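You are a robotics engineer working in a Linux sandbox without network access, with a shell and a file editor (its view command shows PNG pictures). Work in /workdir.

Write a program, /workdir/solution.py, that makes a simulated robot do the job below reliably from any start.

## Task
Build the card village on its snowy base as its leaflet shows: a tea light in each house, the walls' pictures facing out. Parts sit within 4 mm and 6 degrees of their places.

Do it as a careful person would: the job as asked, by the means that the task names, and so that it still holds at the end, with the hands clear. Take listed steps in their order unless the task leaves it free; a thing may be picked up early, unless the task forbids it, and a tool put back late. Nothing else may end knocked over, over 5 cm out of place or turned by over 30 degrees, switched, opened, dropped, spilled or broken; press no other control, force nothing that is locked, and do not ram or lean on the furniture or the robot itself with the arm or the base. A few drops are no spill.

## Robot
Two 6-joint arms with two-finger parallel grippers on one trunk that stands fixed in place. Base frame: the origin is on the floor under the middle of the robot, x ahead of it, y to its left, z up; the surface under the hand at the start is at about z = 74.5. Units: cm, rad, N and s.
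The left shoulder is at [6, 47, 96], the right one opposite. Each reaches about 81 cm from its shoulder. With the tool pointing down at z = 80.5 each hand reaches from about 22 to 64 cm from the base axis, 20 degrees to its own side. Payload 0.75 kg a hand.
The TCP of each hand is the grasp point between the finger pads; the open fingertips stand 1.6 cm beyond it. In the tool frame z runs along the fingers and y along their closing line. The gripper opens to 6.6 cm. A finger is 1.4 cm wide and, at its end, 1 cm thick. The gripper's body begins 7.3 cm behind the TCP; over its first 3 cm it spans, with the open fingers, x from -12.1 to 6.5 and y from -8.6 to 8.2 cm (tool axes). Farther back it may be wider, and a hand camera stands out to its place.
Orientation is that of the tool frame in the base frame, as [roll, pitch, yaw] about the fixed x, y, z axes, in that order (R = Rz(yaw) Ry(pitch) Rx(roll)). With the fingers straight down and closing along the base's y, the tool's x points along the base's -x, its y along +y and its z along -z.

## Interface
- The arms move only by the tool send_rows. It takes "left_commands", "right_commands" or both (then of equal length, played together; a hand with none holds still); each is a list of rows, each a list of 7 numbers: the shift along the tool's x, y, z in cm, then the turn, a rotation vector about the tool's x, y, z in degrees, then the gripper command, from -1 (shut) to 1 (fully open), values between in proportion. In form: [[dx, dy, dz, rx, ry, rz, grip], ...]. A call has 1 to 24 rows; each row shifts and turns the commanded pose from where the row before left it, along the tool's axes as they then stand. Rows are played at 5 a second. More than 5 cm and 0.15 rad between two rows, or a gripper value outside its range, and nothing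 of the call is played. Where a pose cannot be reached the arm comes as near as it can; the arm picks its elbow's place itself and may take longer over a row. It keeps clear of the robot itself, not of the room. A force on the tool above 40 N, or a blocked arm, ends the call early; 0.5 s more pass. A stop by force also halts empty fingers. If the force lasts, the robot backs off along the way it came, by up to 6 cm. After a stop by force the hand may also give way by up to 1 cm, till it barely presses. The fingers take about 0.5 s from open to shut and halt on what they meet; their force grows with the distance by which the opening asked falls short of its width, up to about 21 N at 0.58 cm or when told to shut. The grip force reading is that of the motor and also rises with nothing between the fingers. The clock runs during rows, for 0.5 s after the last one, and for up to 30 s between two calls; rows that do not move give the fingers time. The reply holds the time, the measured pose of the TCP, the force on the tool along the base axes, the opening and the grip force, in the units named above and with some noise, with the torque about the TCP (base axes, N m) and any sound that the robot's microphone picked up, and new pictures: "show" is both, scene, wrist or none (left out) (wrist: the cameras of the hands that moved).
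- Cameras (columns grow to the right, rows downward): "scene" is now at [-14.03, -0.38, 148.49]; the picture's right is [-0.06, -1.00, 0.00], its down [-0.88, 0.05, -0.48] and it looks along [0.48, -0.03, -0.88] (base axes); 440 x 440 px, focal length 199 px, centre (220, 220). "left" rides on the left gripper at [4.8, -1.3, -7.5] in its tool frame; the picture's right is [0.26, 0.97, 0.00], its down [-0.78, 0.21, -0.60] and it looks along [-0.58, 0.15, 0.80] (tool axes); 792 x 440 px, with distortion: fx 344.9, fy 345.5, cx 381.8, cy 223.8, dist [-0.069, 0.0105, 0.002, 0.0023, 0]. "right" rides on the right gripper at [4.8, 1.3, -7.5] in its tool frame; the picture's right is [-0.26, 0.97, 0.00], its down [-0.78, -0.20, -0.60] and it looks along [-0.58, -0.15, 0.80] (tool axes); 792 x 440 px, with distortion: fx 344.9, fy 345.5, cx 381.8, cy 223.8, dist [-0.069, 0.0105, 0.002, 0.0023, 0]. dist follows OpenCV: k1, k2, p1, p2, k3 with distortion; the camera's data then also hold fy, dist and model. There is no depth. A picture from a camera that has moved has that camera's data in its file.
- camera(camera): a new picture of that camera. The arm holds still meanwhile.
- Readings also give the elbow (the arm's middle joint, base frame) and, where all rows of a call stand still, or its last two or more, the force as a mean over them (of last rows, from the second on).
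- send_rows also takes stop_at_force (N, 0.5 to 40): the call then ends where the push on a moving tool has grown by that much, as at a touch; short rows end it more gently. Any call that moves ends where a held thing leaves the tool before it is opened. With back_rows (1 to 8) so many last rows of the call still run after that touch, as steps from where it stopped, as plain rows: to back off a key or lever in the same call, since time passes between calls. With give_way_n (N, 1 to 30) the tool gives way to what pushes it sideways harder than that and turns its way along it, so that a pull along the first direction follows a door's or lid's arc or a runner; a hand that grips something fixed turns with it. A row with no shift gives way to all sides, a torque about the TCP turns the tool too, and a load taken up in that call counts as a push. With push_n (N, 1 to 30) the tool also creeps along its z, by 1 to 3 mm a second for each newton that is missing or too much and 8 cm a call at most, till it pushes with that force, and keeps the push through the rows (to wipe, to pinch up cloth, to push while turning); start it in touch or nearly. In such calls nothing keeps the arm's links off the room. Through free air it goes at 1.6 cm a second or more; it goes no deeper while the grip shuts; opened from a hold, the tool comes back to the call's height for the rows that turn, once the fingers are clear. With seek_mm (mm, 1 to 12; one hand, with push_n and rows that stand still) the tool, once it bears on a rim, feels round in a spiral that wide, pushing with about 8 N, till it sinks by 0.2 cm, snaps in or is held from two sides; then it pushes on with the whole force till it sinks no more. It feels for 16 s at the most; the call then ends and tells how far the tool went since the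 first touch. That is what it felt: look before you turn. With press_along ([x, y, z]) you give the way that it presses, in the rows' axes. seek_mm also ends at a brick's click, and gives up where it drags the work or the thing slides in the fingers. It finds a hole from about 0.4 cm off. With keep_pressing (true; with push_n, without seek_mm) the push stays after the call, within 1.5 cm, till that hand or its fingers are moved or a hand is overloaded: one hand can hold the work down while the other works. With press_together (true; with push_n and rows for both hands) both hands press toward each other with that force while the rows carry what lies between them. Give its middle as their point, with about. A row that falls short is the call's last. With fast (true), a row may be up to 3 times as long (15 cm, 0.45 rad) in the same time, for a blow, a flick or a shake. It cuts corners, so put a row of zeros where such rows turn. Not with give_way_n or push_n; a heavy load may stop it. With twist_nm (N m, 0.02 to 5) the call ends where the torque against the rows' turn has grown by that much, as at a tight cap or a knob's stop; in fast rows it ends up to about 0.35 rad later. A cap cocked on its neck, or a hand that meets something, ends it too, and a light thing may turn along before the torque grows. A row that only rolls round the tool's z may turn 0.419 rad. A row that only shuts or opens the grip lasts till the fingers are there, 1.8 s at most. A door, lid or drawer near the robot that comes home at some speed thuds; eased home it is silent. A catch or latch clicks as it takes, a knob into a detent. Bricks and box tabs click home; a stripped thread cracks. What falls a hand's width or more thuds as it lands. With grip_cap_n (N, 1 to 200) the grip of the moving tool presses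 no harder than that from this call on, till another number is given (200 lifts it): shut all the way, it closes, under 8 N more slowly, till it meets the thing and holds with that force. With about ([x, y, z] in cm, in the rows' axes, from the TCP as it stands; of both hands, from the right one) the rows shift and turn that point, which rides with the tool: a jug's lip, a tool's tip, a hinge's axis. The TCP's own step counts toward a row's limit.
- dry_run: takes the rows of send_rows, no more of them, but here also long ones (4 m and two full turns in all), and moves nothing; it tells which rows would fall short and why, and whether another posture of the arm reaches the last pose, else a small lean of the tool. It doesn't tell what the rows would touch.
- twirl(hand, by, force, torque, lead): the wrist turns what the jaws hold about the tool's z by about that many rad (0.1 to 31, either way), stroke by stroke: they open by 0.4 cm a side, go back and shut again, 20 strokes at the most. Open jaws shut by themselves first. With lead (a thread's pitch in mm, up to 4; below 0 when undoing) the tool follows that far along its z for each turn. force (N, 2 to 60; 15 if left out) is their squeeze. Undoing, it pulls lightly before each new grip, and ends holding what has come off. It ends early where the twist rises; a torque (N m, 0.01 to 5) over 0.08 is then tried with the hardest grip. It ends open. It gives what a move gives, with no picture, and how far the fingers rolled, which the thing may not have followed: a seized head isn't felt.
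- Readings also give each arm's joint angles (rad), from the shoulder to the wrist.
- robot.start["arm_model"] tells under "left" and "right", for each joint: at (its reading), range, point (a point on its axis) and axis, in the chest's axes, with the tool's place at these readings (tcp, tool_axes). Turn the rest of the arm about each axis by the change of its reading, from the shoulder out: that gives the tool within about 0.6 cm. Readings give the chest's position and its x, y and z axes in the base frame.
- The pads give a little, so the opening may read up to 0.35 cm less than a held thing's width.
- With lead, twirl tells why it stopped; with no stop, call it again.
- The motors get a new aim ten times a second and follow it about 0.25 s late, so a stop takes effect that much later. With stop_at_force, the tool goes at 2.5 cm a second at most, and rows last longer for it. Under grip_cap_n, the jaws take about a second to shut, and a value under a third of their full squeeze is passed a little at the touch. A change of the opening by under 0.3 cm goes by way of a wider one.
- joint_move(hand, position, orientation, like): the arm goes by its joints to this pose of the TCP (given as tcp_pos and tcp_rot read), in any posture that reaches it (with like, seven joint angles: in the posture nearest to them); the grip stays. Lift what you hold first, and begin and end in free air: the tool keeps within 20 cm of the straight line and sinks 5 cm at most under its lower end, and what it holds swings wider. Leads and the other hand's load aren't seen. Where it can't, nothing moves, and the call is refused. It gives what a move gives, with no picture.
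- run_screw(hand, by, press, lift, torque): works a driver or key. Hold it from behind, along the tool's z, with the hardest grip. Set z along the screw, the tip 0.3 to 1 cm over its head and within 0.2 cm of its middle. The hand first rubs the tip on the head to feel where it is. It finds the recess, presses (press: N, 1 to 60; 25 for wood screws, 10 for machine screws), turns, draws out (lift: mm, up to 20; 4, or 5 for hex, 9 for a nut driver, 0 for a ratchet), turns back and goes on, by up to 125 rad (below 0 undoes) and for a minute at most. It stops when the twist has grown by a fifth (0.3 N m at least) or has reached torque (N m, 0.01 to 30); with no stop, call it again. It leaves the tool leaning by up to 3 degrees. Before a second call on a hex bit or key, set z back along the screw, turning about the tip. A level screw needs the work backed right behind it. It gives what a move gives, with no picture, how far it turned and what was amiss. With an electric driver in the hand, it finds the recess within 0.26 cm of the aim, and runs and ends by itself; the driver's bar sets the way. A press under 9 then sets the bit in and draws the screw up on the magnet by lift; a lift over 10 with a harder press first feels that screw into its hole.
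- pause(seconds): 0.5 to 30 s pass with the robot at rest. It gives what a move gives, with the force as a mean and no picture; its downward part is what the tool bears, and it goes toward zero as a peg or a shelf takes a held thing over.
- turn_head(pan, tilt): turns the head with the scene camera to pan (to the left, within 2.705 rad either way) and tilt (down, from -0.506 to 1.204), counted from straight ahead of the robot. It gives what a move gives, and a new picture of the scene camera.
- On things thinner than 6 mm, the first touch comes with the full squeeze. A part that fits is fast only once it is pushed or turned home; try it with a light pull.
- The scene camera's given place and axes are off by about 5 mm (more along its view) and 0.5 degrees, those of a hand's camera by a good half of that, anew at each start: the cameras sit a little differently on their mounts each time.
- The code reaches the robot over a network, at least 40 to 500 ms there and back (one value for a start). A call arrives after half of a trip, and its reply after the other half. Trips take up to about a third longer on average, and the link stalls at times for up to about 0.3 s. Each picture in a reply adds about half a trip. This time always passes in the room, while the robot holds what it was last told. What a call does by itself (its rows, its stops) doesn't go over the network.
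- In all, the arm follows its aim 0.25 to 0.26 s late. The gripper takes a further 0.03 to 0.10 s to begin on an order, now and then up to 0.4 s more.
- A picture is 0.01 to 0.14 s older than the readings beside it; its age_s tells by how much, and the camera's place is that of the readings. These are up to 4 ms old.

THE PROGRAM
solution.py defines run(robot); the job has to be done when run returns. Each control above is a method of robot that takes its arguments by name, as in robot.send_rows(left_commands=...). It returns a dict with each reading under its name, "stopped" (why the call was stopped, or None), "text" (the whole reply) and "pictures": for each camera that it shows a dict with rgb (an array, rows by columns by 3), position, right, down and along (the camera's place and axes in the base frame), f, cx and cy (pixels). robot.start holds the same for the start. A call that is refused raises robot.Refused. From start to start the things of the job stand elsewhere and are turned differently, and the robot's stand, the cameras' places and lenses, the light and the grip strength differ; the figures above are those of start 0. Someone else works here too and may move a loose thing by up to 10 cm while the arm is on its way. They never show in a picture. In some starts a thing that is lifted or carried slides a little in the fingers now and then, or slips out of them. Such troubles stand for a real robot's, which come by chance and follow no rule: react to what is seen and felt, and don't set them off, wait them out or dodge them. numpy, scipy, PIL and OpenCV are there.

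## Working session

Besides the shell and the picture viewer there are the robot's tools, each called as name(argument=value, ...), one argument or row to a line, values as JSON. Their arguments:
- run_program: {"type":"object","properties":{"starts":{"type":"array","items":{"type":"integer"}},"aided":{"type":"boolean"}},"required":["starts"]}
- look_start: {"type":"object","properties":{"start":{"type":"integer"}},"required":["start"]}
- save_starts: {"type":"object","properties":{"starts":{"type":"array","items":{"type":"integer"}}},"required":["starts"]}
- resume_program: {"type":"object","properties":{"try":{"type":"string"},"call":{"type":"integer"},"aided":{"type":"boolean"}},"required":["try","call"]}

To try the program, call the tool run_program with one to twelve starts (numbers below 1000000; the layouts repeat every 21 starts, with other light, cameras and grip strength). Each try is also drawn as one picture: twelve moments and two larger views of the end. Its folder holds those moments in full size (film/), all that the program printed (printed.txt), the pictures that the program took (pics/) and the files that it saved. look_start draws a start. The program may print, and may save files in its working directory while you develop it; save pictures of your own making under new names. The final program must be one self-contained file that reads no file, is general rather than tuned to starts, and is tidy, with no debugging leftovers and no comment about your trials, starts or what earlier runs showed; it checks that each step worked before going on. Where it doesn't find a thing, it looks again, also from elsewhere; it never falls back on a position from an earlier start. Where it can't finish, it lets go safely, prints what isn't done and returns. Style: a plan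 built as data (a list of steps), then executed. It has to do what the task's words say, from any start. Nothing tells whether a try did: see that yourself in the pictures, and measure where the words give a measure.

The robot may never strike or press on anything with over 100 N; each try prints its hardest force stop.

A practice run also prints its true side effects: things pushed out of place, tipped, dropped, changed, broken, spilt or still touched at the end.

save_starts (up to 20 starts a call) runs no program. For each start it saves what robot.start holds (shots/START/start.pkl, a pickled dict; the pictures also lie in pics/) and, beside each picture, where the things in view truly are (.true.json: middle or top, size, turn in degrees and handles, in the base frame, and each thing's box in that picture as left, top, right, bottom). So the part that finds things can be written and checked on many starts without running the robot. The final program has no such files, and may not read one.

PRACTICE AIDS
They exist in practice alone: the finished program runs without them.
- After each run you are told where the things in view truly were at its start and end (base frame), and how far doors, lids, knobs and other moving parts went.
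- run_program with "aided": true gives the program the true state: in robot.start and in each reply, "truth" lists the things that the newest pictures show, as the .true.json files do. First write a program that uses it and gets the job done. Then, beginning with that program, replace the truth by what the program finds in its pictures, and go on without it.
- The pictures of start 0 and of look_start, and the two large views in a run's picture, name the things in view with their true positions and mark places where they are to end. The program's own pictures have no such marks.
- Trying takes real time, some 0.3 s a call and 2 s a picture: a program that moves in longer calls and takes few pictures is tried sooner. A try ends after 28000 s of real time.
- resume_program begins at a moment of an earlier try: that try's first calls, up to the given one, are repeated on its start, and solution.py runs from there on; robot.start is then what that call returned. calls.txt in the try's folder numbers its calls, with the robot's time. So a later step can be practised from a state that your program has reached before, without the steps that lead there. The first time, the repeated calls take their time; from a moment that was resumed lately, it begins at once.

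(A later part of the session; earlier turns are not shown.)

```bash
cd /workdir && cat src/f_bench.py
```

```text
# ---------------------------------------------------------------- the bench: seeing and moving among the things

LEDGE = 18.8, 84.0      # front edge and top of the robot's own platform
ROBOT = np.vstack([box(LEDGE[:1], range(-60, 61), LEDGE[1:])]
                  + [shoulder(side) + box(range(-9, 10, 3), range(-9, 10, 3), range(-12, 7, 3)) for side in SIGN])
TABLETOP = box(range(27, 77, 3), range(-51, 52, 3), [TABLE + 1])
LOW, HIGH = TABLE + 5, TABLE + 13       # floors for travel: above the small things, wherever they are, and above all


def headroom(points, floor):
    """How far points stay from a floor and from the robot's platform."""
    return min(points[:, 2].min() - floor, (points[:, ::2] - LEDGE).max(1).min())


def strides(a, b):
    """Postures on the straight way from one to another, so close that no part of the arm moves far between them."""
    return np.linspace(a, b, int(abs(b - a) @ (50, 50, 45, 15, 25, 10) / 2.5) + 2)[1:]


class Bench:
    """Keeps track of the things on the table and moves the hands among them."""

    def __init__(self, robot):
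        self.robot = robot
        self.arms = [Arm(robot, side) for side in SIGN]
        self.lenses = dict(robot.start["pictures"])
        self.balance = dict.fromkeys(self.lenses, np.ones(3))
        self.dice = np.random.default_rng(0)
        self.base = self.rack = None
        self.parts, self.clutter, self.floor = [], np.zeros((0, 3)), HIGH
        self.views, self.latest = [], []        # the pictures of the last search, and of the last look
        self.doubted, self.trusted = [], []     # things that may have moved, and things just found where they were

    def other(self, arm):
        return self.arms[1 - self.arms.index(arm)]

    def holder(self, part):
        return next((arm for arm in self.arms if arm.held is part), None)

    @property
    def things(self):
        return [thing for thing in (self.base, self.rack) if thing] + self.parts

    @property
    def grounded(self):
        """The things that stand on the table itself."""
        return [self.base, self.rack] + [part for part in self.parts if part.place and not part.place.board]

    def riders(self, thing):
        """A thing and all that stands on it."""
        return [thing] + [part for part in self.parts if part.place and part.place.board is thing]

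    # ---- room to move

    def obstacles(self, *ignored):
        ignored += tuple(arm.held for arm in self.arms)
        return np.vstack([ROBOT, self.clutter] + [apply(b.pose, b.shape.dots) for b in self.things if b not in ignored])

    def gauge(self, arm, ghosts=()):
        """A function that tells how much room an arm and its load have in a posture: all round, and above the floor."""
        other = self.other(arm)
        points = self.obstacles()
        neighbour = np.vstack([apply(b.pose, b.shape.dots) for b in (other.hand, other.forearm, other.held, *ghosts) if b])

        def room(q):
            frames = arm.frames(q)
            moving = [(arm.hand.shape, frames[-1]), (arm.forearm.shape, frames[3])]
            if arm.held:
                moving.append((arm.held.shape, frames[-1] @ arm.hold))
            corners = np.vstack([apply(pose, shape.corners) for shape, pose in moving])
            gaps = [min(shape.gap(pose, points), shape.gap(pose, neighbour) - 1.5) for shape, pose in moving]
            return np.array([min(*gaps, headroom(corners, TABLE)), corners[:, 2].min() - self.floor])
        return room

    def detour(self, arm, q, size):
        """A posture near another, mostly above it and toward the shoulder; None if the one drawn is out of reach."""
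        pose = arm.tool(q)
        home = unit((shoulder(arm.side) - pose[:3, 3]) * (1, 1, 0))
        move = size * (self.dice.uniform(0.2, 1) * Z + self.dice.uniform(-0.1, 0.7) * home + self.dice.normal(0, 0.15, 3))
        via = arm.posture(shift(*move) @ pose, 0.2)
        return via if via is not None and abs(via - q).max() < 2 else None

    def clear_way(self, arm, goal):
        """The postures between which an arm can go straight, to get to a goal. Ways are grown from both ends till they meet."""
        room = self.gauge(arm)
        ends = [(arm.tool(q), room(q)) for q in (arm.q, goal)]

        def clear(a, b, care):
            for q in np.roll(strides(a, b)[::-1], 3, axis=0):
                wanted = [gaps - 0.3 + care ** 2 * np.dot(apart(arm.tool(q), end), (1, 0.1)) * np.array([0.2, 0.5])
                          for end, gaps in ends]
                if (room(q) < np.min(wanted, axis=0, initial=2.2 * care)).any():
                    return False
            return True
        if clear(arm.q, goal, 1):
            return [arm.q, goal]
        trees = [[arm.q]], [[goal]]
        for attempt in range(300):
            own, others, care = trees[attempt % 2], trees[1 - attempt % 2], 1 - attempt / 600
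            way = own[self.dice.integers(len(own)) * (attempt % 6 > 3)]
            via = self.detour(arm, way[-1], self.dice.uniform(5, min(8 + attempt / 3, 20)))
            if via is not None and clear(way[-1], via, care):
                own.append(way + [via])
                for other in others[:1] + others[1:][-3:]:
                    if clear(via, other[-1], care):
                        return (own[-1] + other[::-1])[::-1 if attempt % 2 else 1]
        raise NoWay(f"no clear way for the {arm.side} hand")

    def travel(self, arm, goal):
        """Takes an arm to a posture, starting and stopping gently."""
        arm.trim = np.eye(4)
        arm.refresh()
        way = self.clear_way(arm, goal)
        stops = np.vstack([arm.q] + list(map(strides, way, way[1:])))
        times = (1 - np.cos(np.linspace(0, np.pi, int(len(stops) * 0.7) + 4)[1:])) / 2 * (len(stops) - 1)
        arm.follow(np.transpose([np.interp(times, range(len(stops)), column) for column in stops.T]))

    def visit_one(self, arm, postures):
        """Takes an arm to the first of some viewing postures that it can get to."""
        for q in postures[:3]:
            with contextlib.suppress(NoWay):
                return self.travel(arm, q)
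        raise NoWay(f"the {arm.side} hand has no place to look from")

    def park(self, arm):
        goal = arm.posture(shift(27, 33 * SIGN[arm.side], 104) @ turn(Z, -25 * SIGN[arm.side]) @ DOWN)
        if abs(goal - arm.q).max() > 0.15:
            self.travel(arm, goal)
        if not arm.held and arm.grip < OPEN:
            arm.jaws(OPEN)

    # ---- seeing

    def imagine(self, arm, q):
        """The view that an arm's camera has in a posture."""
        hand = Body(arm.hand.name, arm.tool(q), arm.hand.shape)
        others = [Body(b.name, b.pose, b.shape) for b in (self.other(arm).hand, self.other(arm).forearm)]
        return View(self.lenses[arm.side], hand, arm.mounting, self.balance[arm.side], [hand] + others)

    def shoot(self, *arms):
        """New pictures from hands that stand still."""
        reply = self.robot.send_rows(show="wrist", **{arm.side + "_commands": [arm.row(np.zeros(6))] for arm in arms})
        self.lenses.update(reply["pictures"])
        for arm in self.arms:
            arm.read(reply)
        return [self.imagine(arm, arm.q) for arm in arms]

    def viewpoints(self, arm, target, distances, elevations, count, ghosts=()):
        """Postures, well clear of everything, from which an arm's camera looks at a point."""
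        draws = self.dice.uniform(*np.transpose([(0, 360), elevations, (0, 360), distances]), (4000, 4))
        cameras = np.tile(shift(*target), (len(draws), 1, 1))
        cameras[:, :3, :3] = Rotation.from_euler("ZYZ", draws[:, :3] + (0, 90, 0), degrees=True).as_matrix()
        cameras[:, :3, 3] -= cameras[:, :3, 2] * draws[:, 3:]
        q, ease = arm.postures(cameras @ turn(X, -16) @ inverse(arm.mounting))
        room = self.gauge(arm, ghosts)
        easy = q[(ease > 0.45) & (abs(q[:, 3]) < 1.7) & (abs(q[:, 5]) < 2.6)][:8 * count]
        return list(itertools.islice((posture for posture in easy if (room(posture) > (2.4, 0)).all()), count))

    def rebalance(self, view, name, points, colour):
        """Sets a camera's colour balance by points that mostly have a known colour."""
        points = points[view.sees(points, self.parts)]
        if len(points) >= 5:
            seen = np.percentile(view.colours(view.pixels(points)[None])[0], 60, axis=0)
            view.balance = self.balance[name] = view.balance * colour / seen
            del view.image

    def whiten(self, view, name):
        spots = self.base.shape.patches
        self.rebalance(view, name, apply(self.base.pose, spots[(spots[:, 6:9] == WHITE).all(1), :3]), WHITE)

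    def calibrate(self, arm, wanted=6):
        """Looks at the base from several sides, to learn where the arm truly is at its readings."""
        known = np.diag(Arm.DOUBT ** -2.0)
        arm.errors, arm.sightings = np.zeros(15), []
        for _ in range(2 * wanted):
            if len(arm.sightings) >= wanted:
                return
            first = not arm.sightings
            places = self.viewpoints(arm, self.base.pose[:3, 3] + (2, 3 * SIGN[arm.side], 0),
                                     (30, 36) if first else (22, 34), (55, 85) if first else (35, 85), 40)
            gains = []
            for q in places:
                J = np.c_[jacobian(arm.side, q), np.r_[arm.tool(q)[:3, :3].T, np.zeros((3, 3))], adjoint(arm.mounting)]
                gains.append(J.T @ (J / spread(0.06, 0.12)[:, None] ** 2))
            best = int(np.argmax([np.linalg.slogdet(known + gain)[1] for gain in gains]))
            self.travel(arm, places[best])
            view, = self.shoot(arm)
            guess = view.body.pose
            if first:
                self.rebalance(view, arm.side, TABLETOP, WOOD)
            across, down = slide(view, self.things, self.parts, 64 if len(arm.sightings) < 2 else 24) / view.focal
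            view.body.pose = view.pose @ spin([down, -across, 0]) @ inverse(view.mounting)
            ties = [Tie(view.body, guess, (1.5, 6))] + [self.tie(thing, 0.5) for thing in self.things if thing is not self.base]
            sets, _ = fit([view], self.things, self.things, ties, (16, 10, 6, 4, 2.5, 1.5))
            good, total = support(sets, self.base)
            self.note("calibrate", arm.side, good, total, apart(guess, view.body.pose), sets=sets)
            if good > max(150, 0.5 * total):
                self.whiten(view, arm.side)
                known = known + gains[best]
                self.views.append(view)
                arm.sightings.append((arm.q, view.pose))
                misfit = arm.calibrate()
                self.note("misfit", misfit)
                if misfit > 0.5:
                    break
        raise Trouble(f"the {arm.side} camera does not find the base where it was")

    def tie(self, thing, doubt):
        """What is known of where a thing stands before a picture is taken."""
        place = getattr(thing, "place", None)
        if place and place.board:
            return Tie(thing, place.offset, (0.08, 0.03, 0.05, 1.5, 0.3, 0.3), place.board)
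        level = TABLE if place else TABLE + BOARD
        return Tie(thing, shift(*thing.pose[:2, 3], level) @ turn(Z, yaw(thing.pose)),
                   (doubt, doubt, 0.02, 0.05, 0.05, doubt * (12 if place else 3)))

    def note(self, *words, sets=None):
        pass

    def doubt(self, sets):
        """Marks the things that the pictures should show, but don't."""
        for thing in self.grounded:
            good, total = support(sets, *self.riders(thing))
            if good < 0.2 * total - 6 and thing not in self.trusted and (thing is not self.rack or self.riders(thing)[1:]):
                self.note("doubted", thing.name, good, total)
                self.doubted.append(thing)

    def look(self, *arms):
        """Takes pictures and corrects the hands, their loads and the things by them."""
        self.rack.shape = rack_shape(tuple((*place.offset[:2, 3], kind) for kind, _, place in rack_places(self.rack)
                                           if all(apart(place.pose, part.pose)[0] > 2 for part in self.parts)))
        views = self.latest = self.shoot(*arms)
        hands = {arm: view.body for arm, view in zip(arms, views)}
        ties = [Tie(hand, hand.pose, (0.12, 0.2)) for hand in hands.values()]
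        things = [thing for thing in self.things if not any(thing in self.riders(other) for other in self.doubted)]
        for thing in things:
            arm = self.holder(thing)
            if arm:
                ties.append(Tie(thing, arm.hold if arm in hands else thing.pose, (0.3, 0.1, 0.3, 1.5, 3, 1.5), hands.get(arm)))
            else:
                ties.append(self.tie(thing, 0.15))
        sets, _ = fit(views, things, things, ties, (8, 5, 3, 1.5))
        for arm, hand in hands.items():
            arm.trim = hand.pose @ inverse(arm.hand.pose) @ arm.trim
        for arm in self.arms:
            if arm.held:
                arm.hold = inverse(arm.tool(arm.q)) @ arm.held.pose
            arm.refresh()
        for part in self.grounded[2:]:
            part.place = on_table(part.pose)
        self.doubt(sets)
        return sets

    def watch(self, arm, part, pose, ghosts=()):
        """Takes an arm to where its camera sees a part at a pose well, past the ghosts of the other hand."""
        places = []
        for distances in ((17, 26), (24, 34), (32, 44), (42, 60)):
            if len(places) < 25:
                places += self.viewpoints(arm, apply(pose, part.shape.corners.mean(0) * 0.6), distances, (15, 65), 35, ghosts)
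        edges = part.shape.edges[::3]
        points, normals = apply(pose, edges[:, :3]), edges[:, 6:9] @ pose[:3, :3].T
        contrast = np.where(likeness(edges[:, 9:12], np.array(KRAFT)) > 0.3, 0.35, 1)
        marks = np.vstack([apply(b.pose, b.shape.edges[::16, :3]) for b in self.things if b is not part])
        marks = marks[np.linalg.norm(marks - pose[:3, 3], axis=1) < 16]
        blockers = [b for b in self.parts + list(ghosts[:1]) if b is not part]

        def worth(q):
            view = self.imagine(arm, q)
            view.arms = view.arms[:1 if ghosts else 3]
            seen, known = (view.sees(p, blockers, 15) for p in (points, marks))
            rays = view.pose[:3, 3] - points
            facing = np.clip((unit(rays) * normals).sum(1), 0, 0.6) * contrast
            return (seen * facing / np.linalg.norm(rays, axis=1)).sum() * min(known.sum() + 5, 30) / (1 + 0.05 * abs(q - arm.q).sum())
        self.visit_one(arm, sorted(places, key=worth, reverse=True))
```

```bash
cd /workdir && cat src/g_route.py
```

```text
# ---------------------------------------------------------------- grips, places and routes

Grip = collections.namedtuple("Grip", "pose width price")       # the tool in a part's frame
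Visit = collections.namedtuple("Visit", "price place way")      # how a hand serves a place
Leg = collections.namedtuple("Leg", "arm grip pick put")
Move = collections.namedtuple("Move", "job part price")
SPARE = 1.3         # how much wider than a part the fingers open
HOVER = 0.45        # how far above the mouth of its place a part is lined up
BACK = 5.0          # how far a hand stands back before it takes a part


@functools.lru_cache(None)
def grips(kind, colour):
    """The ways to hold a part, with the tool tilted about the line that the fingers close along."""
    found, eaves = [], EAVES.get(colour, 0)
    for tilt in range(-70, 71, 5):
        sine, tool = np.sin(tilt * DEG), turn(Y, -tilt)
        if kind == "light":
            choices = [(shift(0.5 * sine, 0, 0.6 + 0.7 * abs(sine)) @ tool @ shift(z=1.6), 3.8, 0),
                       (shift(0.4 * sine, 0, 1.95 + 0.7 * abs(sine)) @ tool @ shift(z=1.6), 0.9, 1.2)]
        elif kind == "roof":
            choices = [(turn(Z, side) @ shift(0.4 * sine, 0, tips + 0.3 * abs(sine)) @ tool @ shift(z=1.6), 1.7, 0)
                       for side, tips in ((0, 4.45), (90, 4.2))]
        else:
            spots = {"window": [(x, eaves - 0.4) for x in (-1.6, -0.8, 0, 1.5)], "short": [(0, 4.6)], "tall": [(0, 7.9)]}
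            choices = [(shift(-np.sign(tilt) * x, 0, z) @ tool @ shift(z=back) @ turn(Z, flip), CARD, 0.1 * abs(x) + 0.5 * back)
                       for x, z in spots.get(kind, [(0, eaves + 1.5), (1.5, eaves + 0.6)])
                       for back in (0, 0.7) for flip in ((0, 180) if colour else (0,))]
        found += [Grip(pose @ DOWN, width, price + (tilt / 70) ** 2) for pose, width, price in choices]
    return found


class Part(Body):
    """A piece of the village. Unless a hand holds it, it stands at a place; once that is the right one, it has a job."""

    def __init__(self, kind, colour, place):
        super().__init__(f"{colour} {kind}" if colour else kind, place.pose, part_shape(kind, colour))
        self.kind, self.colour, self.place, self.job = kind, colour, place, None

    @property
    def turns(self):
        """The turns about its upright that leave it looking the same."""
        return range(0, 360, 15 if self.kind == "light" else 360 if self.colour else 180)


class Place:
    """Where a part can stand, on a board or on the table, and the ways down to the mouth of that place."""

    def __init__(self, board, offset, slot=None, mouth=TAB, ways=None):
        self.board, self.offset, self.slot, self.mouth = board, offset, slot, mouth
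        self.ways = ways or [[shift(z=max(mouth + 1.6, 2.6)), shift(z=mouth + HOVER)]]

    @property
    def pose(self):
        return self.board.pose @ self.offset if self.board else self.offset

    def turned(self, degrees):
        T = turn(Z, degrees)
        return Place(self.board, self.offset @ T, self.slot, self.mouth, [[T.T @ stop @ T for stop in way] for way in self.ways])


def on_table(pose):
    return Place(None, shift(*pose[:2, 3], TABLE) @ turn(Z, yaw(pose)), mouth=0.3)


def rack_places(rack):
    """What stands in the rack at first, and where."""
    for y, (first, names) in RACK_ROWS.items():
        for index, name in enumerate(names.split(", ")):
            colour, _, kind = name.rpartition(" ")
            yield kind, colour or None, Place(rack, shift(first + RACK_PITCH * index, y, -TAB * (kind == "tall")), kind)


class Job:
    """One place of the leaflet that is to be filled."""

    def __init__(self, base, task):
        self.task, (self.kind, self.house), self.place = task, task[:2], village_place(base, *task)

    def takes(self, part):
        return part.kind == self.kind and part.colour in (None, self.house) and not part.job


def village_place(base, kind, house, side=0):
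    """Where the leaflet puts a part."""
    plot, lawn, eaves = shift(*PLOTS[house]), shift(*LAWNS[house]), EAVES[house]
    if kind == "light":
        return Place(base, plot, mouth=0.4)
    if kind == "roof":
        return Place(base, plot @ shift(z=eaves - 0.49), mouth=0.4, ways=[[shift(z=4.5), shift(z=0.4 + HOVER)]])
    if kind == "short":
        return Place(base, lawn, kind)
    if kind == "tall":
        return Place(base, lawn @ turn(Z, 90), mouth=6.0)
    # A window wall fits closely between the other two, so it goes in slantwise and is squared up inside.
    slantwise = [[shift(z=eaves + 3) @ turn(Z, slant), shift(0, 1.2, 3) @ turn(Z, slant), shift(0, 1.2, 3),
                  shift(z=3), shift(z=TAB + HOVER)] for slant in (-40, 40)]
    return Place(base, plot @ turn(Z, side) @ shift(y=-WALL_OFFSET), kind, TAB, slantwise if kind == "window" else None)


class Router(Bench):
    """Works out with which hand and grip each part gets from where it is to where it belongs."""

    def __init__(self, robot):
        super().__init__(robot)
        self.mishaps = []       # hand poses at which something has gone wrong
        self.rack_home = None

    def wariness(self, arm, pose):
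        return sum(np.exp(-np.dot(apart(pose, bad), (0.3, 0.04)) ** 2) for culprit, bad in self.mishaps if culprit is arm)

    def visits(self, part, place, choices, points, only=None):
        """The best visit to a place for each arm and grip that can make one."""
        poses, best = np.array([grip.pose for grip in choices]), {}
        points = points[np.linalg.norm(points - place.pose[:3, 3] - 12 * Z, axis=1) < 30]
        for arm, spot, way in itertools.product(self.arms, map(place.turned, part.turns), place.ways):
            tools = np.array([spot.pose @ poses, spot.pose @ poses @ shift(z=-BACK)] + [spot.pose @ stop @ poses for stop in way])
            q, ease = arm.postures(tools)
            ease, jump = ease.min(0), np.ptp(np.nan_to_num(q), axis=0).max(-1)
            for index in np.flatnonzero((ease > 0.26) & (jump < 1.6)):
                key, grip = (arm, index), choices[index]
                price = 4 * max(0.6 - ease[index], 0) ** 2 + self.wariness(arm, tools[0, index])
                if (only is not None and key not in only) or (key in best and best[key].price <= price):
                    continue
                gap = 9
                for stop, tool in enumerate(tools[:-1, index]):
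                    hand = hand_shape(arm.side, grip.width + SPARE * (stop < 2))
                    gap = min(gap, hand.gap(tool, points), headroom(apply(tool, hand.corners), TABLE - 0.6))
                    if gap < 0.3:
                        break
                else:
                    price += 1.5 * max(1.3 - gap, 0) ** 2
                    if key not in best or price < best[key].price:
                        best[key] = Visit(price, spot, way)
        return best

    def vacant(self, place, part):
        """Whether no other part stands at a place, except for the half that a fir is to cross."""
        return all(other is part or apart(place.pose, other.pose)[0] > 1 or (other.job and not place.slot) for other in self.parts)

    def stations(self, part, points):
        """Free places where a part can be set down, to be taken up anew."""
        if part.kind in ("light", "roof"):
            spots = [on_table(self.base.pose @ shift(x, y) @ turn(Z, slant))
                     for x in (-22, -10, 0, 10, 22) for y in (-12, 0, 12) for slant in ((0, 45) if part.kind == "roof" else (0,))]
            return [spot for spot in spots if spot.pose[0, 3] > LEDGE[0] + 10 and part.shape.gap(spot.pose, points) > 0.9]
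        slots = [place for _, _, place in rack_places(self.rack)]
        slots += [village_place(self.base, kind, house, side) for house in PLOTS for kind, side in WALL_SIDES + (("short", 0),)]
        others = self.obstacles(part, self.base, self.rack)
        return [slot.turned(flip) for slot in slots for flip in ((0, 180) if part.colour else (0,))
                if 0 <= TAB_WIDTH[slot.slot] - TAB_WIDTH[part.kind] < 1.3
                and part.shape.gap(slot.pose, others) > (-0.02 if slot.slot == part.kind else 0.35)
                and self.vacant(slot, part)]

    def routes(self, part, goal):
        """The price and the legs of the cheapest route with one leg, then with up to two, then three."""
        points, choices = self.obstacles(part), grips(part.kind, part.colour)

        def leg(picks, puts):
            prices = {key: 1 + choices[key[1]].price + picks[key].price + puts[key].price for key in picks if key in puts}
            if not prices:
                return np.inf, []
            key = min(prices, key=prices.get)
            return prices[key], [Leg(key[0], choices[key[1]], picks[key], puts[key])]

        def cheapest(*routes):
            return min(((sum(price for price, _ in legs), [leg for _, one in legs for leg in one]) for legs in routes),
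                       key=lambda route: route[0])

        if part.place:
            first = self.visits(part, part.place, choices, points)
        else:
            arm = self.holder(part)
            first = {(arm, len(choices)): Visit(0, None, None)}
            choices = choices + [Grip(inverse(arm.hold), round(arm.opening, 1), 0)]
        last = self.visits(part, goal, choices, points)
        stations = self.stations(part, points) if first and last else []
        best = leg(first, last)
        yield best
        stops = [self.visits(part, station, choices, points, {*first, *last}) for station in stations]
        starts, ends = [leg(first, stop) for stop in stops], [leg(stop, last) for stop in stops]
        best = cheapest([best], *zip(starts, ends))
        yield best
        stops = [self.visits(part, station, choices, points) for station in stations]
        yield cheapest([best], *((starts[i], leg(stops[i], stops[j]), ends[j])
                                 for i, j in itertools.permutations(range(len(stops)), 2) if starts[i][1] and ends[j][1]))

    def route(self, part, goal):
        """The price and the legs of a good route; the price is infinite if there is none."""
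        for count, (price, legs) in enumerate(self.routes(part, goal)):
            if price < count + 2.3:
                break
        return price, legs

    @contextlib.contextmanager
    def supposing(self):
        """Lets things be moved in thought, and puts them back."""
        before = [(thing, vars(thing).copy()) for thing in self.things + self.arms]
        try:
            yield
        finally:
            for thing, state in before:
                vars(thing).update(state)

    def stand(self, thing, pose):
        """Takes a thing, with all that is on it, to stand on the table at a pose."""
        for part in self.riders(thing)[1:]:
            part.pose = pose @ inverse(thing.pose) @ part.pose
        thing.pose = pose
        if isinstance(thing, Part):
            thing.place = on_table(pose)

    def schedule(self, jobs, patience):
        """An order for the jobs of one step in which each part has a route: a list of moves, or None."""
        if not jobs:
            return []
        parts = [arm.held for arm in self.arms if arm.held] or self.parts
        prices = {(job, part): self.route(part, job.place)[0] for job in jobs for part in parts
                  if job.takes(part) and self.vacant(job.place, part)}

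        def with_twin(choice):
            rest = [min(price, 12) for (job, part), price in prices.items()
                    if job.takes(choice[1]) and job is not choice[0] and part is not choice[1]]
            return prices[choice] + 0.9 * sum(rest)
        for job, part in sorted((choice for choice in prices if prices[choice] < np.inf), key=with_twin):
            with self.supposing():
                part.place, part.pose, part.job = job.place, job.place.pose, job
                for arm in self.arms:
                    arm.held = None
                moves = self.schedule([other for other in jobs if other is not job], patience)
            if moves is not None:
                return [Move(job, part, prices[job, part])] + moves
            if next(patience, None) is None:
                break
        return None

    def hardship(self, steps):
        """How hard the parts of these steps are to take up, with most weight on the first step."""
        total, gone = 0, []
        for jobs in steps:
            parts = [part for part in self.parts if any(job.takes(part) for job in jobs)]
            for part in parts:
                choices = grips(part.kind, part.colour)
                visits = self.visits(part, part.place, choices, self.obstacles(part, *gone))
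                total += (1 if gone else 3) * min([3] + [visit.price + 0.2 * choices[index].price for (_, index), visit in visits.items()])
            gone += parts
        return total

    def handier_rack(self, steps):
        """Where the rack, hardly moved from its first place, makes the parts easier to take up; None if nowhere."""
        points = self.obstacles(*self.riders(self.rack))
        least = min(0.7, self.rack.shape.gap(self.rack.pose, points))
        best, goal = self.hardship(steps) - 0.7, None
        for x, y, angle in itertools.product((0, -1.2, -2.4, -3.6), (-3, -1.5, 0, 1.5, 3), (-10, -5, -2.5, 0, 2.5, 5, 10)):
            pose = shift(x, y) @ self.rack_home @ turn(Z, angle)
            if np.hypot(x, y) < 3.95 and self.rack.shape.gap(pose, points) >= least:
                effort = np.dot(apart(self.rack.pose, pose), (0.08, 0.03))
                with self.supposing():
                    self.stand(self.rack, pose)
                    best, goal = min((best, goal), (self.hardship(steps) + effort, pose), key=lambda choice: choice[0])
        return goal
```

```bash
cd /workdir && cat src/d_search.py src/h_survey.py
```

```text
# ---------------------------------------------------------------- searching pictures

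def leaning(seen, wanted):
    """How clearly seen colours are wanted ones, even if blurred into the wood of the table, from 0 to 1."""
    have, want = tint(seen) - tint(WOOD), tint(wanted) - tint(WOOD)
    size = np.linalg.norm(want, axis=-1)
    part = np.clip((have * want).sum(-1) / size ** 2, 0, 1.1)
    astray = ((have - part[..., None] * want) ** 2).sum(-1) / (0.07 + 0.2 * size) ** 2
    level = np.log((seen.max(-1) + 5) / (wanted.max(-1) + 5))
    return np.clip(2 * part - 0.35, 0, 1) * np.exp(-0.5 * (astray + (np.maximum(abs(level + 0.3) - 0.55, 0) / 0.25) ** 2))


def rate(views, bodies, poses, blockers):
    """How well the views show all the colours of a body, and of those that ride on it, at each of many poses."""
    seats = [inverse(bodies[0].pose) @ body.pose for body in bodies]
    spots = np.vstack([np.c_[apply(seat, body.shape.patches[:, :3]), body.shape.patches[:, 3:6] @ seat[:3, :3].T,
                             body.shape.patches[:, 6:]] for seat, body in zip(seats, bodies)])
    groups = (spots[:, None, 6:] == np.unique(spots[:, 6:], axis=0)).all(-1)
    shares = groups / groups.sum(0)
    counts = np.full((len(poses), groups.shape[1]), 0.3)
    scores, middles = 0.02 * counts, poses[:, :3] @ np.r_[spots[:, :3].mean(0), 1]
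    for view, first in itertools.product(views, range(0, len(poses), 5000)):
        some = first + np.flatnonzero(view.sees(middles[first:first + 5000], blockers))
        if len(some):
            turns = poses[some, :3, :3].transpose(0, 2, 1)
            points = spots[:, :3] @ turns + poses[some, None, :3, 3]
            pixels = view.pixels(points)
            shown = view.shows(pixels) & ((unit(view.pose[:3, 3] - points) * (spots[:, 3:6] @ turns)).sum(-1) > 0.15)
            like = leaning(view.colours(pixels), spots[:, 6:9])
            scores[some] += (shown * np.where(spots[:, 9] > 0, like, 1 - like)) @ shares
            counts[some] += shown @ shares
    return np.exp(np.log(scores / counts + 0.01).mean(1))


def hunt(views, bodies, poses, pitch, blockers, count=8):
    """The best places for a body among and between poses that lie a pitch apart, with their ratings."""
    ratings, dice = rate(views, bodies, poses, blockers), np.random.default_rng(0)
    for _ in range(count):
        best = poses[ratings.argmax()]
        alike = np.linalg.norm(poses[:, :3, :3] - best[:3, :3], axis=(1, 2)) <= 4.5 * max(pitch[3:])
        ratings[alike & (np.linalg.norm(poses[:, :3, 3] - best[:3, 3], axis=1) < 3 * max(pitch[:3]))] = -1
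        for size in (0.6, 0.25):
            near = best @ steps(np.vstack([np.zeros(6), dice.normal(0, size, (80, 6)) * pitch]))
            closer = rate(views, bodies, near, blockers)
            best = near[closer.argmax()]
        yield closer.max(), best


def bare_wood(view, parts):
    """The pixels of a view that show nothing but the table."""
    mask = (likeness(view.image, np.float32(WOOD), 0.1) > 0.5).astype(np.uint8)
    for part in parts:
        cv2.fillConvexPoly(mask, cv2.convexHull(view.pixels(apply(part.pose, part.shape.corners)).astype(np.int32)), 0)
    _, labels, sizes, _ = cv2.connectedComponentsWithStats(cv2.morphologyEx(mask, cv2.MORPH_OPEN, np.ones((3, 3))))
    return (labels > 0) & (sizes[labels, cv2.CC_STAT_AREA] > 0.06 * view.focal.prod())


class Relief:
    """How high the things on the table may be, at most: all is taken to be full till a camera has looked through it."""

    CELL = 1.5
    STEEP, TALLEST = 3.3, 31    # what is tall leans back, as a leaflet on its stand does

    def __init__(self):
        axes = np.arange(26, 90, self.CELL), np.arange(-63, 64, self.CELL), np.arange(0, 32, self.CELL) + TABLE
        self.points = np.stack(np.meshgrid(*axes, indexing="ij"), -1)
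        self.free = np.zeros(self.points.shape[:3], bool)

    def carve(self, view, parts):
        pixels = view.pixels(self.points)
        shown = view.shows(pixels)
        columns, rows = pixels[shown].round().astype(int).T
        self.free[shown] |= bare_wood(view, parts)[rows, columns]

    def surface(self, known):
        """Points on the outside of all that stands about, apart from the known things."""
        bare = np.any([self.free[..., 0]] + [thing.covers(self.points[..., 0, :], 1.6) for thing in known], axis=0)
        xs = self.points[..., 0, 0]
        inland = xs - np.maximum.accumulate(np.where(bare, xs, xs.min() - self.CELL))
        heights = self.points[..., 2] - TABLE
        full = np.logical_and.accumulate(~self.free & (heights < np.minimum(self.STEEP * inland, self.TALLEST)[..., None]), -1)
        full |= binary_dilation(full, np.ones((1, 7, 1))) & ~self.free & (heights > 8)      # boards overhang their feet
        return self.points[full & ~binary_erosion(full, border_value=1) & (heights > 0)]


# ---------------------------------------------------------------- finding the things

LOOSE = ("light", "light", "roof", "roof")
SEARCH = {"base": (1.5, range(0, 360, 8), 0.2), "rack": (1.5, range(0, 360, 5), 0.09),      # pitch, turns, least merit
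          "roof": (1.5, range(0, 180, 15), 0.3), "light": (1.0, [0], 0.3)}


class Surveyor(Router):
    """Finds the things on the table, and finds them again when they have moved."""

    def overlook(self, pan):
        """A new view from the head."""
        picture = self.robot.turn_head(pan=pan, tilt=1.0)["pictures"]["scene"]
        pose = shift(*picture["position"])
        pose[:3, :3] = Rotation.from_matrix(np.transpose([picture[axis] for axis in ("right", "down", "along")])).as_matrix()
        arms = [Body(b.name, b.pose, b.shape) for arm in self.arms for b in (arm.hand, arm.forearm)]
        return View(picture, Body("head", pose), np.eye(4), self.balance["scene"], arms)

    def find(self, thing, views, spots):
        """Searches pictures for a thing that stands on the table among some spots; tells whether it was found."""
        riders, (pitch, yaws, least) = self.riders(thing), SEARCH[thing.name]
        others = [other for other in self.things if other not in riders]
        grid = box(*(np.arange(low - 2, high + 2, pitch) for low, high in zip(spots.min(0)[:2], spots.max(0)[:2])),
                   [TABLE if isinstance(thing, Part) else TABLE + BOARD])
        for other in others:
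            grid = grid[~other.covers(grid, 0.5)]
        poses = steps(np.array([[*spot, 0, 0, angle * DEG] for spot in grid for angle in yaws]))
        finds = [(0, thing.pose)]
        for rating, pose in hunt(views, riders, poses, spread(pitch, pitch, 0, 0, 0, np.ptp(yaws[:2])), others):
            self.stand(thing, pose)
            sets, _ = fit(views, riders, riders + others, [self.tie(body, 1) for body in riders], (6, 4, 2.5, 1.5))
            good, total = support(sets, *riders)
            self.note("candidate", thing.name, rating, good, total, between(np.eye(4), thing.pose)[[0, 1, 5]] / (1, 1, DEG))
            if good > 30 and rating * good / total > least:
                finds.append((rating * good * good / total, thing.pose))
        self.stand(thing, max(finds, key=lambda find: find[0])[1])
        return len(finds) > 1

    def scan(self, arm, spots):
        """Adds a view from where an arm's camera sees most of those spots that have been seen least."""
        def seen(view):
            return view.sees(spots, self.parts, 10) * np.minimum(35 / np.linalg.norm(spots - view.pose[:3, 3], axis=1), 1) ** 2
        need = 0.25 ** sum(map(seen, self.views), np.zeros(len(spots)))
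        odds = need * np.exp(-np.linalg.norm(spots - shoulder(arm.side), axis=1) / 20)
        places = [q for target in self.dice.choice(spots, 5, p=odds / odds.sum())
                  for q in self.viewpoints(arm, target, (24, 44), (45, 90), 10)]
        self.visit_one(arm, sorted(places, key=lambda q: -need @ seen(self.imagine(arm, q))))
        self.look(arm)
        self.views += self.latest

    def find_boards(self):
        """Finds the base and the rack from the head; returns the view that shows them."""
        for pan in (0.0, 0.4, -0.4):
            self.base, self.rack, self.parts = Body("base", np.eye(4), base_shape()), None, []
            view = self.overlook(pan)
            self.rebalance(view, "scene", TABLETOP, WOOD)
            if self.find(self.base, [view], TABLETOP):
                self.whiten(view, "scene")
                self.rack = Body("rack", np.eye(4), rack_shape())
                self.parts = [Part(*card) for card in rack_places(self.rack)]
                if self.find(self.rack, [view], TABLETOP):
                    return view
        raise Trouble("the base and the rack are not in sight")

    def survey(self):
        """Finds everything, calibrates both arms and maps what else stands about."""
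        for arm in self.arms:
            self.park(arm)
        relief, missing = Relief(), list(LOOSE)
        self.views, self.doubted = [self.find_boards()], []
        spots = TABLETOP[self.rack.covers(TABLETOP, 28) & (abs(TABLETOP[:, 1] - self.rack.pose[1, 3]) < 42)]

        def chart(views):
            for view in views:
                relief.carve(view, self.parts)
            self.clutter = relief.surface(self.things)
        chart(self.views)
        for arm in self.arms:
            self.calibrate(arm)
            chart(self.views)
            for _ in range(3):
                self.scan(arm, spots)
                chart(self.latest)
            self.park(arm)
        for arm in self.arms * 3:
            for kind in missing[:]:
                part = Part(kind, None, on_table(np.eye(4)))
                if self.find(part, self.views, spots):
                    self.parts.append(part)
                    missing.remove(kind)
            if not missing:
                self.rack_home, self.floor = self.rack.pose, LOW
                return chart([])
            self.scan(arm, spots)
            chart(self.latest)
            self.park(arm)
        raise Trouble(f"a {missing[0]} is not to be found")

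    def track(self):
        """Finds again whatever may have been moved."""
        while self.doubted:
            thing, self.views, self.floor = self.doubted[0], [], HIGH
            before, spots = thing.pose, TABLETOP[np.linalg.norm(TABLETOP - thing.pose[:3, 3], axis=1) < 14]
            near, far = sorted(self.arms, key=lambda arm: np.linalg.norm(shoulder(arm.side) - before[:3, 3]))
            for arm in (near, near, far, near, far):
                with contextlib.suppress(NoWay):
                    self.park(self.other(arm))
                    self.scan(arm, spots)
                    if self.find(thing, self.views, spots):
                        break
            else:
                raise Trouble(f"the {thing.name} is not to be found")
            self.note("found", thing.name, between(before, thing.pose) / spread(1, 1))
            self.doubted.remove(thing)
            self.trusted.append(thing)
        self.floor = LOW

    def resight(self, part, sets, pivot, sizes):
        """If pictures confirm little of a part, tries other poses about a pivot; tells whether one fits clearly better."""
        good, total = support(sets, part)
        before = best = part.pose
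        if good < 0.5 * total:
            bar = 1.3 * good + 8
            for move in steps(self.dice.normal(0, 1, (30, 6)) * spread(*sizes) * np.linspace(0, 1.3, 30)[:, None]):
                part.pose = pivot @ move @ inverse(pivot) @ before
                trial, _ = fit(self.latest, [part], self.things, [Tie(part, part.pose, (0.2, 2))], (12, 6, 3, 1.5))
                found, shown = support(trial, part)
                if found > max(bar, 0.5 * shown):
                    bar, best = found, part.pose
            self.note("resight", part.name, good, total, bar, between(before, best) / spread(1, 1))
        part.pose = best
        return best is not before
```

```bash
cd /workdir && cat src/i_build.py src/j_run.py
```

```text
# ---------------------------------------------------------------- taking and placing parts

AIM = {"light": (0.07, 0.07, 0.35, 1.5, 1.5, 6), "roof": (0.15, 0.12, 0.4, 2, 2, 1.5), "tall": (0.12, 0.12, 0.35, 1.2, 1.2, 2)}
AIM_CARD = (0.15, 0.08, 0.35, 1.2, 1.2, 1.2)


def sighted(sets, *bodies):
    good, total = support(sets, *bodies)
    return good >= max(12, 0.25 * total)


class Builder(Surveyor):
    """Takes parts up, sets them down and checks each step in its pictures."""

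    def go(self, arm, pose):
        arm.trim = np.eye(4)
        q = arm.posture(pose, 0.15)
        if q is None:
            raise NoWay(f"the {arm.side} hand does not reach there")
        self.travel(arm, q)

    @contextlib.contextmanager
    def attempt(self, arm, pose):
        """Remembers the pose that a hand was making for, if that goes wrong."""
        try:
            yield
        except Trouble:
            if not self.doubted:
                self.mishaps.append((arm, pose))
            raise

    def grasp(self, part, arm, grip, place):
        """Shuts a hand on a part."""
        self.park(self.other(arm))
        part.place, part.pose = place, place.pose
        arm.jaws(grip.width + SPARE)
        self.go(arm, part.pose @ grip.pose @ shift(z=-BACK))
        sets = self.look(arm)
        if not place.board and self.resight(part, sets, part.pose, (0.7, 0.7, 0, 0, 0, 8)):
            self.stand(part, part.pose)
            self.doubted = [thing for thing in self.doubted if thing is not part]
            sets = self.look(arm)
        self.note("before", part.name, support(sets, part), sets=sets)
        if not (sighted(sets, part) or place.board and sighted(sets, *self.riders(place.board))):
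            self.doubted = list(dict.fromkeys([place.board or part] + self.doubted))
        if self.doubted:
            raise Trouble(f"the {self.doubted[0].name} is not where it was")
        try:
            arm.line(part.pose @ grip.pose)
            if arm.settle(part.pose @ grip.pose, np.eye(4), (0.2, 0.1, 0.25, 0.8, 2, 0.8)) > 3:
                raise Trouble(f"the fingers do not get round the {part.name}")
            arm.jaws(0)
            self.note("shut", arm.opening, between(part.pose @ grip.pose, arm.hand.pose) / spread(1, 1))
            if abs(arm.opening - grip.width + 0.07) > 0.12 + 0.15 * grip.width:
                raise Trouble(f"the fingers missed the {part.name}")
        except Trouble:
            self.let_go(arm, grip.width)
            raise

    def take(self, part, leg):
        arm = leg.arm
        with self.attempt(arm, leg.pick.place.pose @ leg.grip.pose):
            self.grasp(part, arm, leg.grip, leg.pick.place)
            arm.held, arm.hold, part.place, part.job = part, inverse(leg.grip.pose), None, None
            arm.line(shift(z=leg.pick.way[0][2, 3]) @ arm.hand.pose)

    def let_go(self, arm, width):
        arm.relax()
        arm.jaws(width + SPARE)
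        arm.held = None
        arm.line(arm.hand.pose @ shift(z=-BACK))

    def sway(self, part, place):
        """The shift of a fir's slit by the lean of the half that stands in the base."""
        for half in self.riders(self.base)[1:]:
            if (part.kind, half.kind) == ("tall", "short") and apart(half.pose, place.pose)[0] < 1:
                return shift(*(apply(half.pose, 6 * Z) - apply(place.pose, 6 * Z)))
        return np.eye(4)

    def check_load(self, arm, eye, place):
        """Sees how a part lies in the fingers, and where its place is."""
        part, sets = arm.held, self.look(arm, eye)
        if self.resight(part, sets, arm.hand.pose, (0.6, 0, 0.6, 0, 10, 0)):
            arm.hold = inverse(arm.hand.pose) @ part.pose
            sets = self.look(arm, eye)
        self.note("load", [support([s], part) for s in sets], arm.opening, sets=sets)
        if place.board in self.doubted:
            raise Trouble(f"the {place.board.name} is not where it was")
        if not sighted(sets, part):
            raise Trouble(f"the {part.name} is not seen in the fingers")

    def insert(self, arm, eye, place):
        """Lines a held part up with the mouth of its place and lowers it home, in several tries if need be."""
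        part, bias, aim = arm.held, np.zeros(2), AIM.get(arm.held.kind, AIM_CARD)

        def off():
            return between(place.pose, part.pose)[:3]
        for _ in range(8):
            left = arm.settle(self.sway(part, place) @ place.pose @ shift(*bias, place.mouth + 0.1), arm.hold, aim, HOVER - 0.1)
            self.note("settled", left, between(place.pose, part.pose) / spread(1, 1))
            arm.sink(off()[2] - place.mouth + 0.35, upright=False)
            self.note("plunged", between(place.pose, part.pose) / spread(1, 1), arm.strain)
            if off()[2] < place.mouth - 0.15 or (abs(off()[:2]) < np.multiply(aim[:2], 2.2)).all():
                if off()[2] > 1.5:
                    arm.line(place.pose @ shift(z=0.4) @ inverse(arm.hold))
                    self.note("slid", between(place.pose, part.pose) / spread(1, 1), arm.strain)
                arm.sink(np.clip(off()[2] + 0.1, 0.1, 1))
                self.note("sunk", between(place.pose, part.pose) / spread(1, 1), arm.strain)
                if off()[2] > 0.15:
                    arm.wriggle()
                    self.note("wriggled", between(place.pose, part.pose) / spread(1, 1), arm.strain)
                self.check_load(arm, eye, place)
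                self.note("in", between(place.pose, part.pose) / spread(1, 1))
                if off()[2] < (0.3 if place.slot else 0.2):
                    return
            bias = np.clip(bias - 0.2 * off()[:2], -0.15, 0.15)
            arm.line(place.pose @ shift(z=place.mouth + HOVER + 0.2) @ inverse(arm.hold))
            self.check_load(arm, eye, place)
        raise Trouble(f"the {part.name} does not go in")

    def lower(self, arm, eye, place, way):
        """Takes a held part down the way to its place, or back out if that fails."""
        passed = way[:1]
        try:
            if len(way) > 2:
                arm.settle(place.pose @ way[0], arm.hold, (0.15, 0.15, 0.5, 2, 2, 3))
            for stop in way[1:]:
                arm.line(place.pose @ stop @ inverse(arm.hold))
                passed.append(stop)
                self.note("way", between(place.pose @ stop, arm.held.pose) / spread(1, 1), arm.strain)
            if len(way) > 2:
                self.check_load(arm, eye, place)
            self.insert(arm, eye, place)
        except Trouble:
            for stop in passed[::-1]:
                arm.line(place.pose @ stop @ inverse(arm.hold))
            raise

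    def put(self, part, leg):
        arm, eye, place, way = leg.arm, self.other(leg.arm), leg.put.place, leg.put.way
        with self.attempt(arm, place.pose @ leg.grip.pose):
            stops = [place.pose @ stop @ inverse(arm.hold) for stop in way + [np.eye(4)]]
            self.park(eye)
            self.go(arm, stops[0])
            self.watch(eye, part, place.pose @ way[-1],
                       [Body("", stop, arm.hand.shape) for stop in stops[-2:] + stops[:-2] + [stops[-1] @ shift(z=-BACK)]])
            self.check_load(arm, eye, place)
            self.note("hover", between(place.pose @ way[0], part.pose) / spread(1, 1), "hold", between(inverse(leg.grip.pose), arm.hold) / spread(1, 1))
            if np.greater(apart(leg.grip.pose, inverse(arm.hold)), (1, 6)).any():
                raise Trouble(f"the {part.name} has slid in the fingers")
            self.lower(arm, eye, place, way)
            part.place = place
            self.let_go(arm, leg.grip.width)
            self.check_placed(part, self.look(arm, eye))

    def check_placed(self, part, sets):
        """Makes sure that a part stands at its place; if not, notes where it does."""
        place = part.place
        self.note("placed", support(sets, part), between(place.pose, part.pose) / spread(1, 1), sets=sets)
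        if self.resight(part, sets, place.pose, (0.4, 0.3, 0.4, 6, 5, 5)):
            if place.board and np.greater(apart(place.pose, part.pose), (0.3, 4.5)).any():
                part.place, part.job = Place(place.board, inverse(place.board.pose) @ part.pose, place.slot, place.mouth, place.ways), None
                raise Trouble(f"the {part.name} sits askew")

    def deliver(self, part, job):
        price, legs = self.route(part, job.place)
        if not legs:
            raise NoWay(f"no hand can take the {part.name} to its place")
        for leg in legs:
            self.note("LEG", part.name, leg.arm.side, between(DOWN, leg.grip.pose) / spread(1, 1), price)
            if part.place:
                self.take(part, leg)
            self.put(part, leg)
            self.trusted = []
        part.job = job
        self.note("DONE", job.house, job.kind)

    def tow(self, goal):
        """Draws the rack a little way over the table, by a low card that lies in line with the table's drag."""
        change, feet = goal @ inverse(self.rack.pose), apply(self.rack.pose, box(range(-24, 25, 4), (-4, 4), [0]))
        drag, offers = unit(apply(change, feet) - feet), []
        for card in self.riders(self.rack)[1:]:
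            choices, twist = grips(card.kind, card.colour), abs(np.cross(feet - card.pose[:3, 3], drag)[:, 2].mean())
            place = Place(self.rack, card.place.offset, card.place.slot, ways=[[inverse(card.pose) @ change @ card.pose]])
            for (arm, index), visit in self.visits(card, place, choices, self.obstacles(card)).items():
                grip = choices[index]
                price = visit.price + grip.price + 0.15 * twist + 0.1 * (grip.pose[2, 3] + 5 * (card.kind == "tall"))
                offers.append((price, card, arm, grip, Place(self.rack, visit.place.offset, place.slot)))
        if not offers:
            raise NoWay("no hand can draw the rack")
        _, card, arm, grip, place = min(offers, key=lambda offer: offer[0])
        self.note("TOW", card.name, arm.side, between(self.rack.pose, goal) / spread(1, 1))
        with self.attempt(arm, place.pose @ grip.pose):
            self.grasp(card, arm, grip, place)
            start = arm.hand.pose
            try:
                arm.line(goal @ inverse(self.rack.pose) @ start, 0.3)
                arm.settle(goal @ inverse(self.rack.pose) @ start, np.eye(4), (0.25, 0.25, 0.25, 1.5, 1.5, 1), tries=3)
            finally:
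                moved = arm.hand.pose @ inverse(start) @ card.pose
                self.stand(self.rack, shift(*moved[:2, 3], TABLE + BOARD) @ turn(Z, yaw(moved)) @ inverse(place.offset) @ shift(z=place.offset[2, 3]))
                self.doubted.append(self.rack)
                self.let_go(arm, CARD)
        self.track()
        self.note("towed", between(goal, self.rack.pose) / spread(1, 1))


# ---------------------------------------------------------------- the leaflet, step by step

PLAN = [
    [("light", house) for house in PLOTS],
    [(kind, house, side) for house in PLOTS for kind, side in WALL_SIDES if kind != "window"],
    [(kind, house, side) for house in PLOTS for kind, side in WALL_SIDES if kind == "window"],
    [("roof", house) for house in PLOTS],
    [("short", house) for house in PLOTS],
    [("tall", house) for house in PLOTS],
]


class Foreman(Builder):
    """Works through the plan; after any trouble it finds out how things stand, and plans anew."""

    def undone(self, plan):
        """The steps of a plan that are left, with the jobs that are left of them."""
        done = [part.job.task for part in self.parts if part.job]
        return [jobs for jobs in ([Job(self.base, task) for task in tasks if task not in done] for tasks in plan) if jobs]

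    def advance(self, steps):
        """Does the first of some steps. If its parts are hard to reach, the rack is drawn to a better place first."""
        for tows in range(4, -1, -1):
            moves = self.schedule(steps[0], iter(range(4)))
            self.note("schedule", moves and [f"{m.part.name}:{m.price:.1f}" for m in moves])
            if not tows or any(arm.held for arm in self.arms) or (moves and self.hardship(steps[:1]) < 4):
                break
            goal = self.handier_rack(steps)
            if goal is None:
                break
            self.tow(goal)
        if not moves:
            raise NoWay("no hand can bring the next parts to their places")
        for move in moves:
            self.track()
            self.deliver(move.part, move.job)

    def inspect(self):
        """Looks the finished village over with both hands; whatever sits askew is put on again."""
        for part in [part for part in self.parts if part.kind in ("roof", "tall")]:
            arm = min(self.arms, key=lambda arm: np.linalg.norm(shoulder(arm.side) - part.pose[:3, 3]))
            self.park(self.other(arm))
            self.watch(arm, part, part.pose)
            self.check_placed(part, self.look(arm))

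    def recover(self):
        """Notes what has left the fingers."""
        for arm in self.arms:
            if arm.held and arm.opening < 0.1:
                part, arm.held = arm.held, None
                self.stand(part, on_table(part.pose).pose)
                self.doubted.append(part)

    def work(self, plan):
        """Tells whether the plan was carried out."""
        for arm in self.arms:
            arm.anchor()
        for _ in range(20):
            try:
                if self.rack_home is None:
                    self.survey()
                self.track()
                while self.undone(plan):
                    self.advance(self.undone(plan))
                self.inspect()
                return True
            except Trouble as trouble:
                print("Setback:", trouble)
                self.note("TROUBLE", trouble)
                self.recover()
        return False

    def unload(self, arm):
        """Stands a held part wherever it can, or else lays it on the table."""
        part = arm.held
        for station in self.stations(part, self.obstacles(part)):
            with contextlib.suppress(Trouble):
                for leg in next(self.routes(part, station))[1]:
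                    return self.put(part, leg)
            if not arm.held:
                return

    def withdraw(self):
        for arm in self.arms:
            if arm.held:
                self.unload(arm)
        for arm in self.arms:
            with contextlib.suppress(Trouble):
                self.park(arm)


def run(robot):
    foreman = Foreman(robot)
    finished = foreman.work(PLAN)
    foreman.withdraw()
    left = [f"{job.kind} ({job.house} side)" for jobs in foreman.undone(PLAN) for job in jobs]
    print("The village is built." if finished else f"Not done: {', '.join(left) or 'the last check'}.")
```

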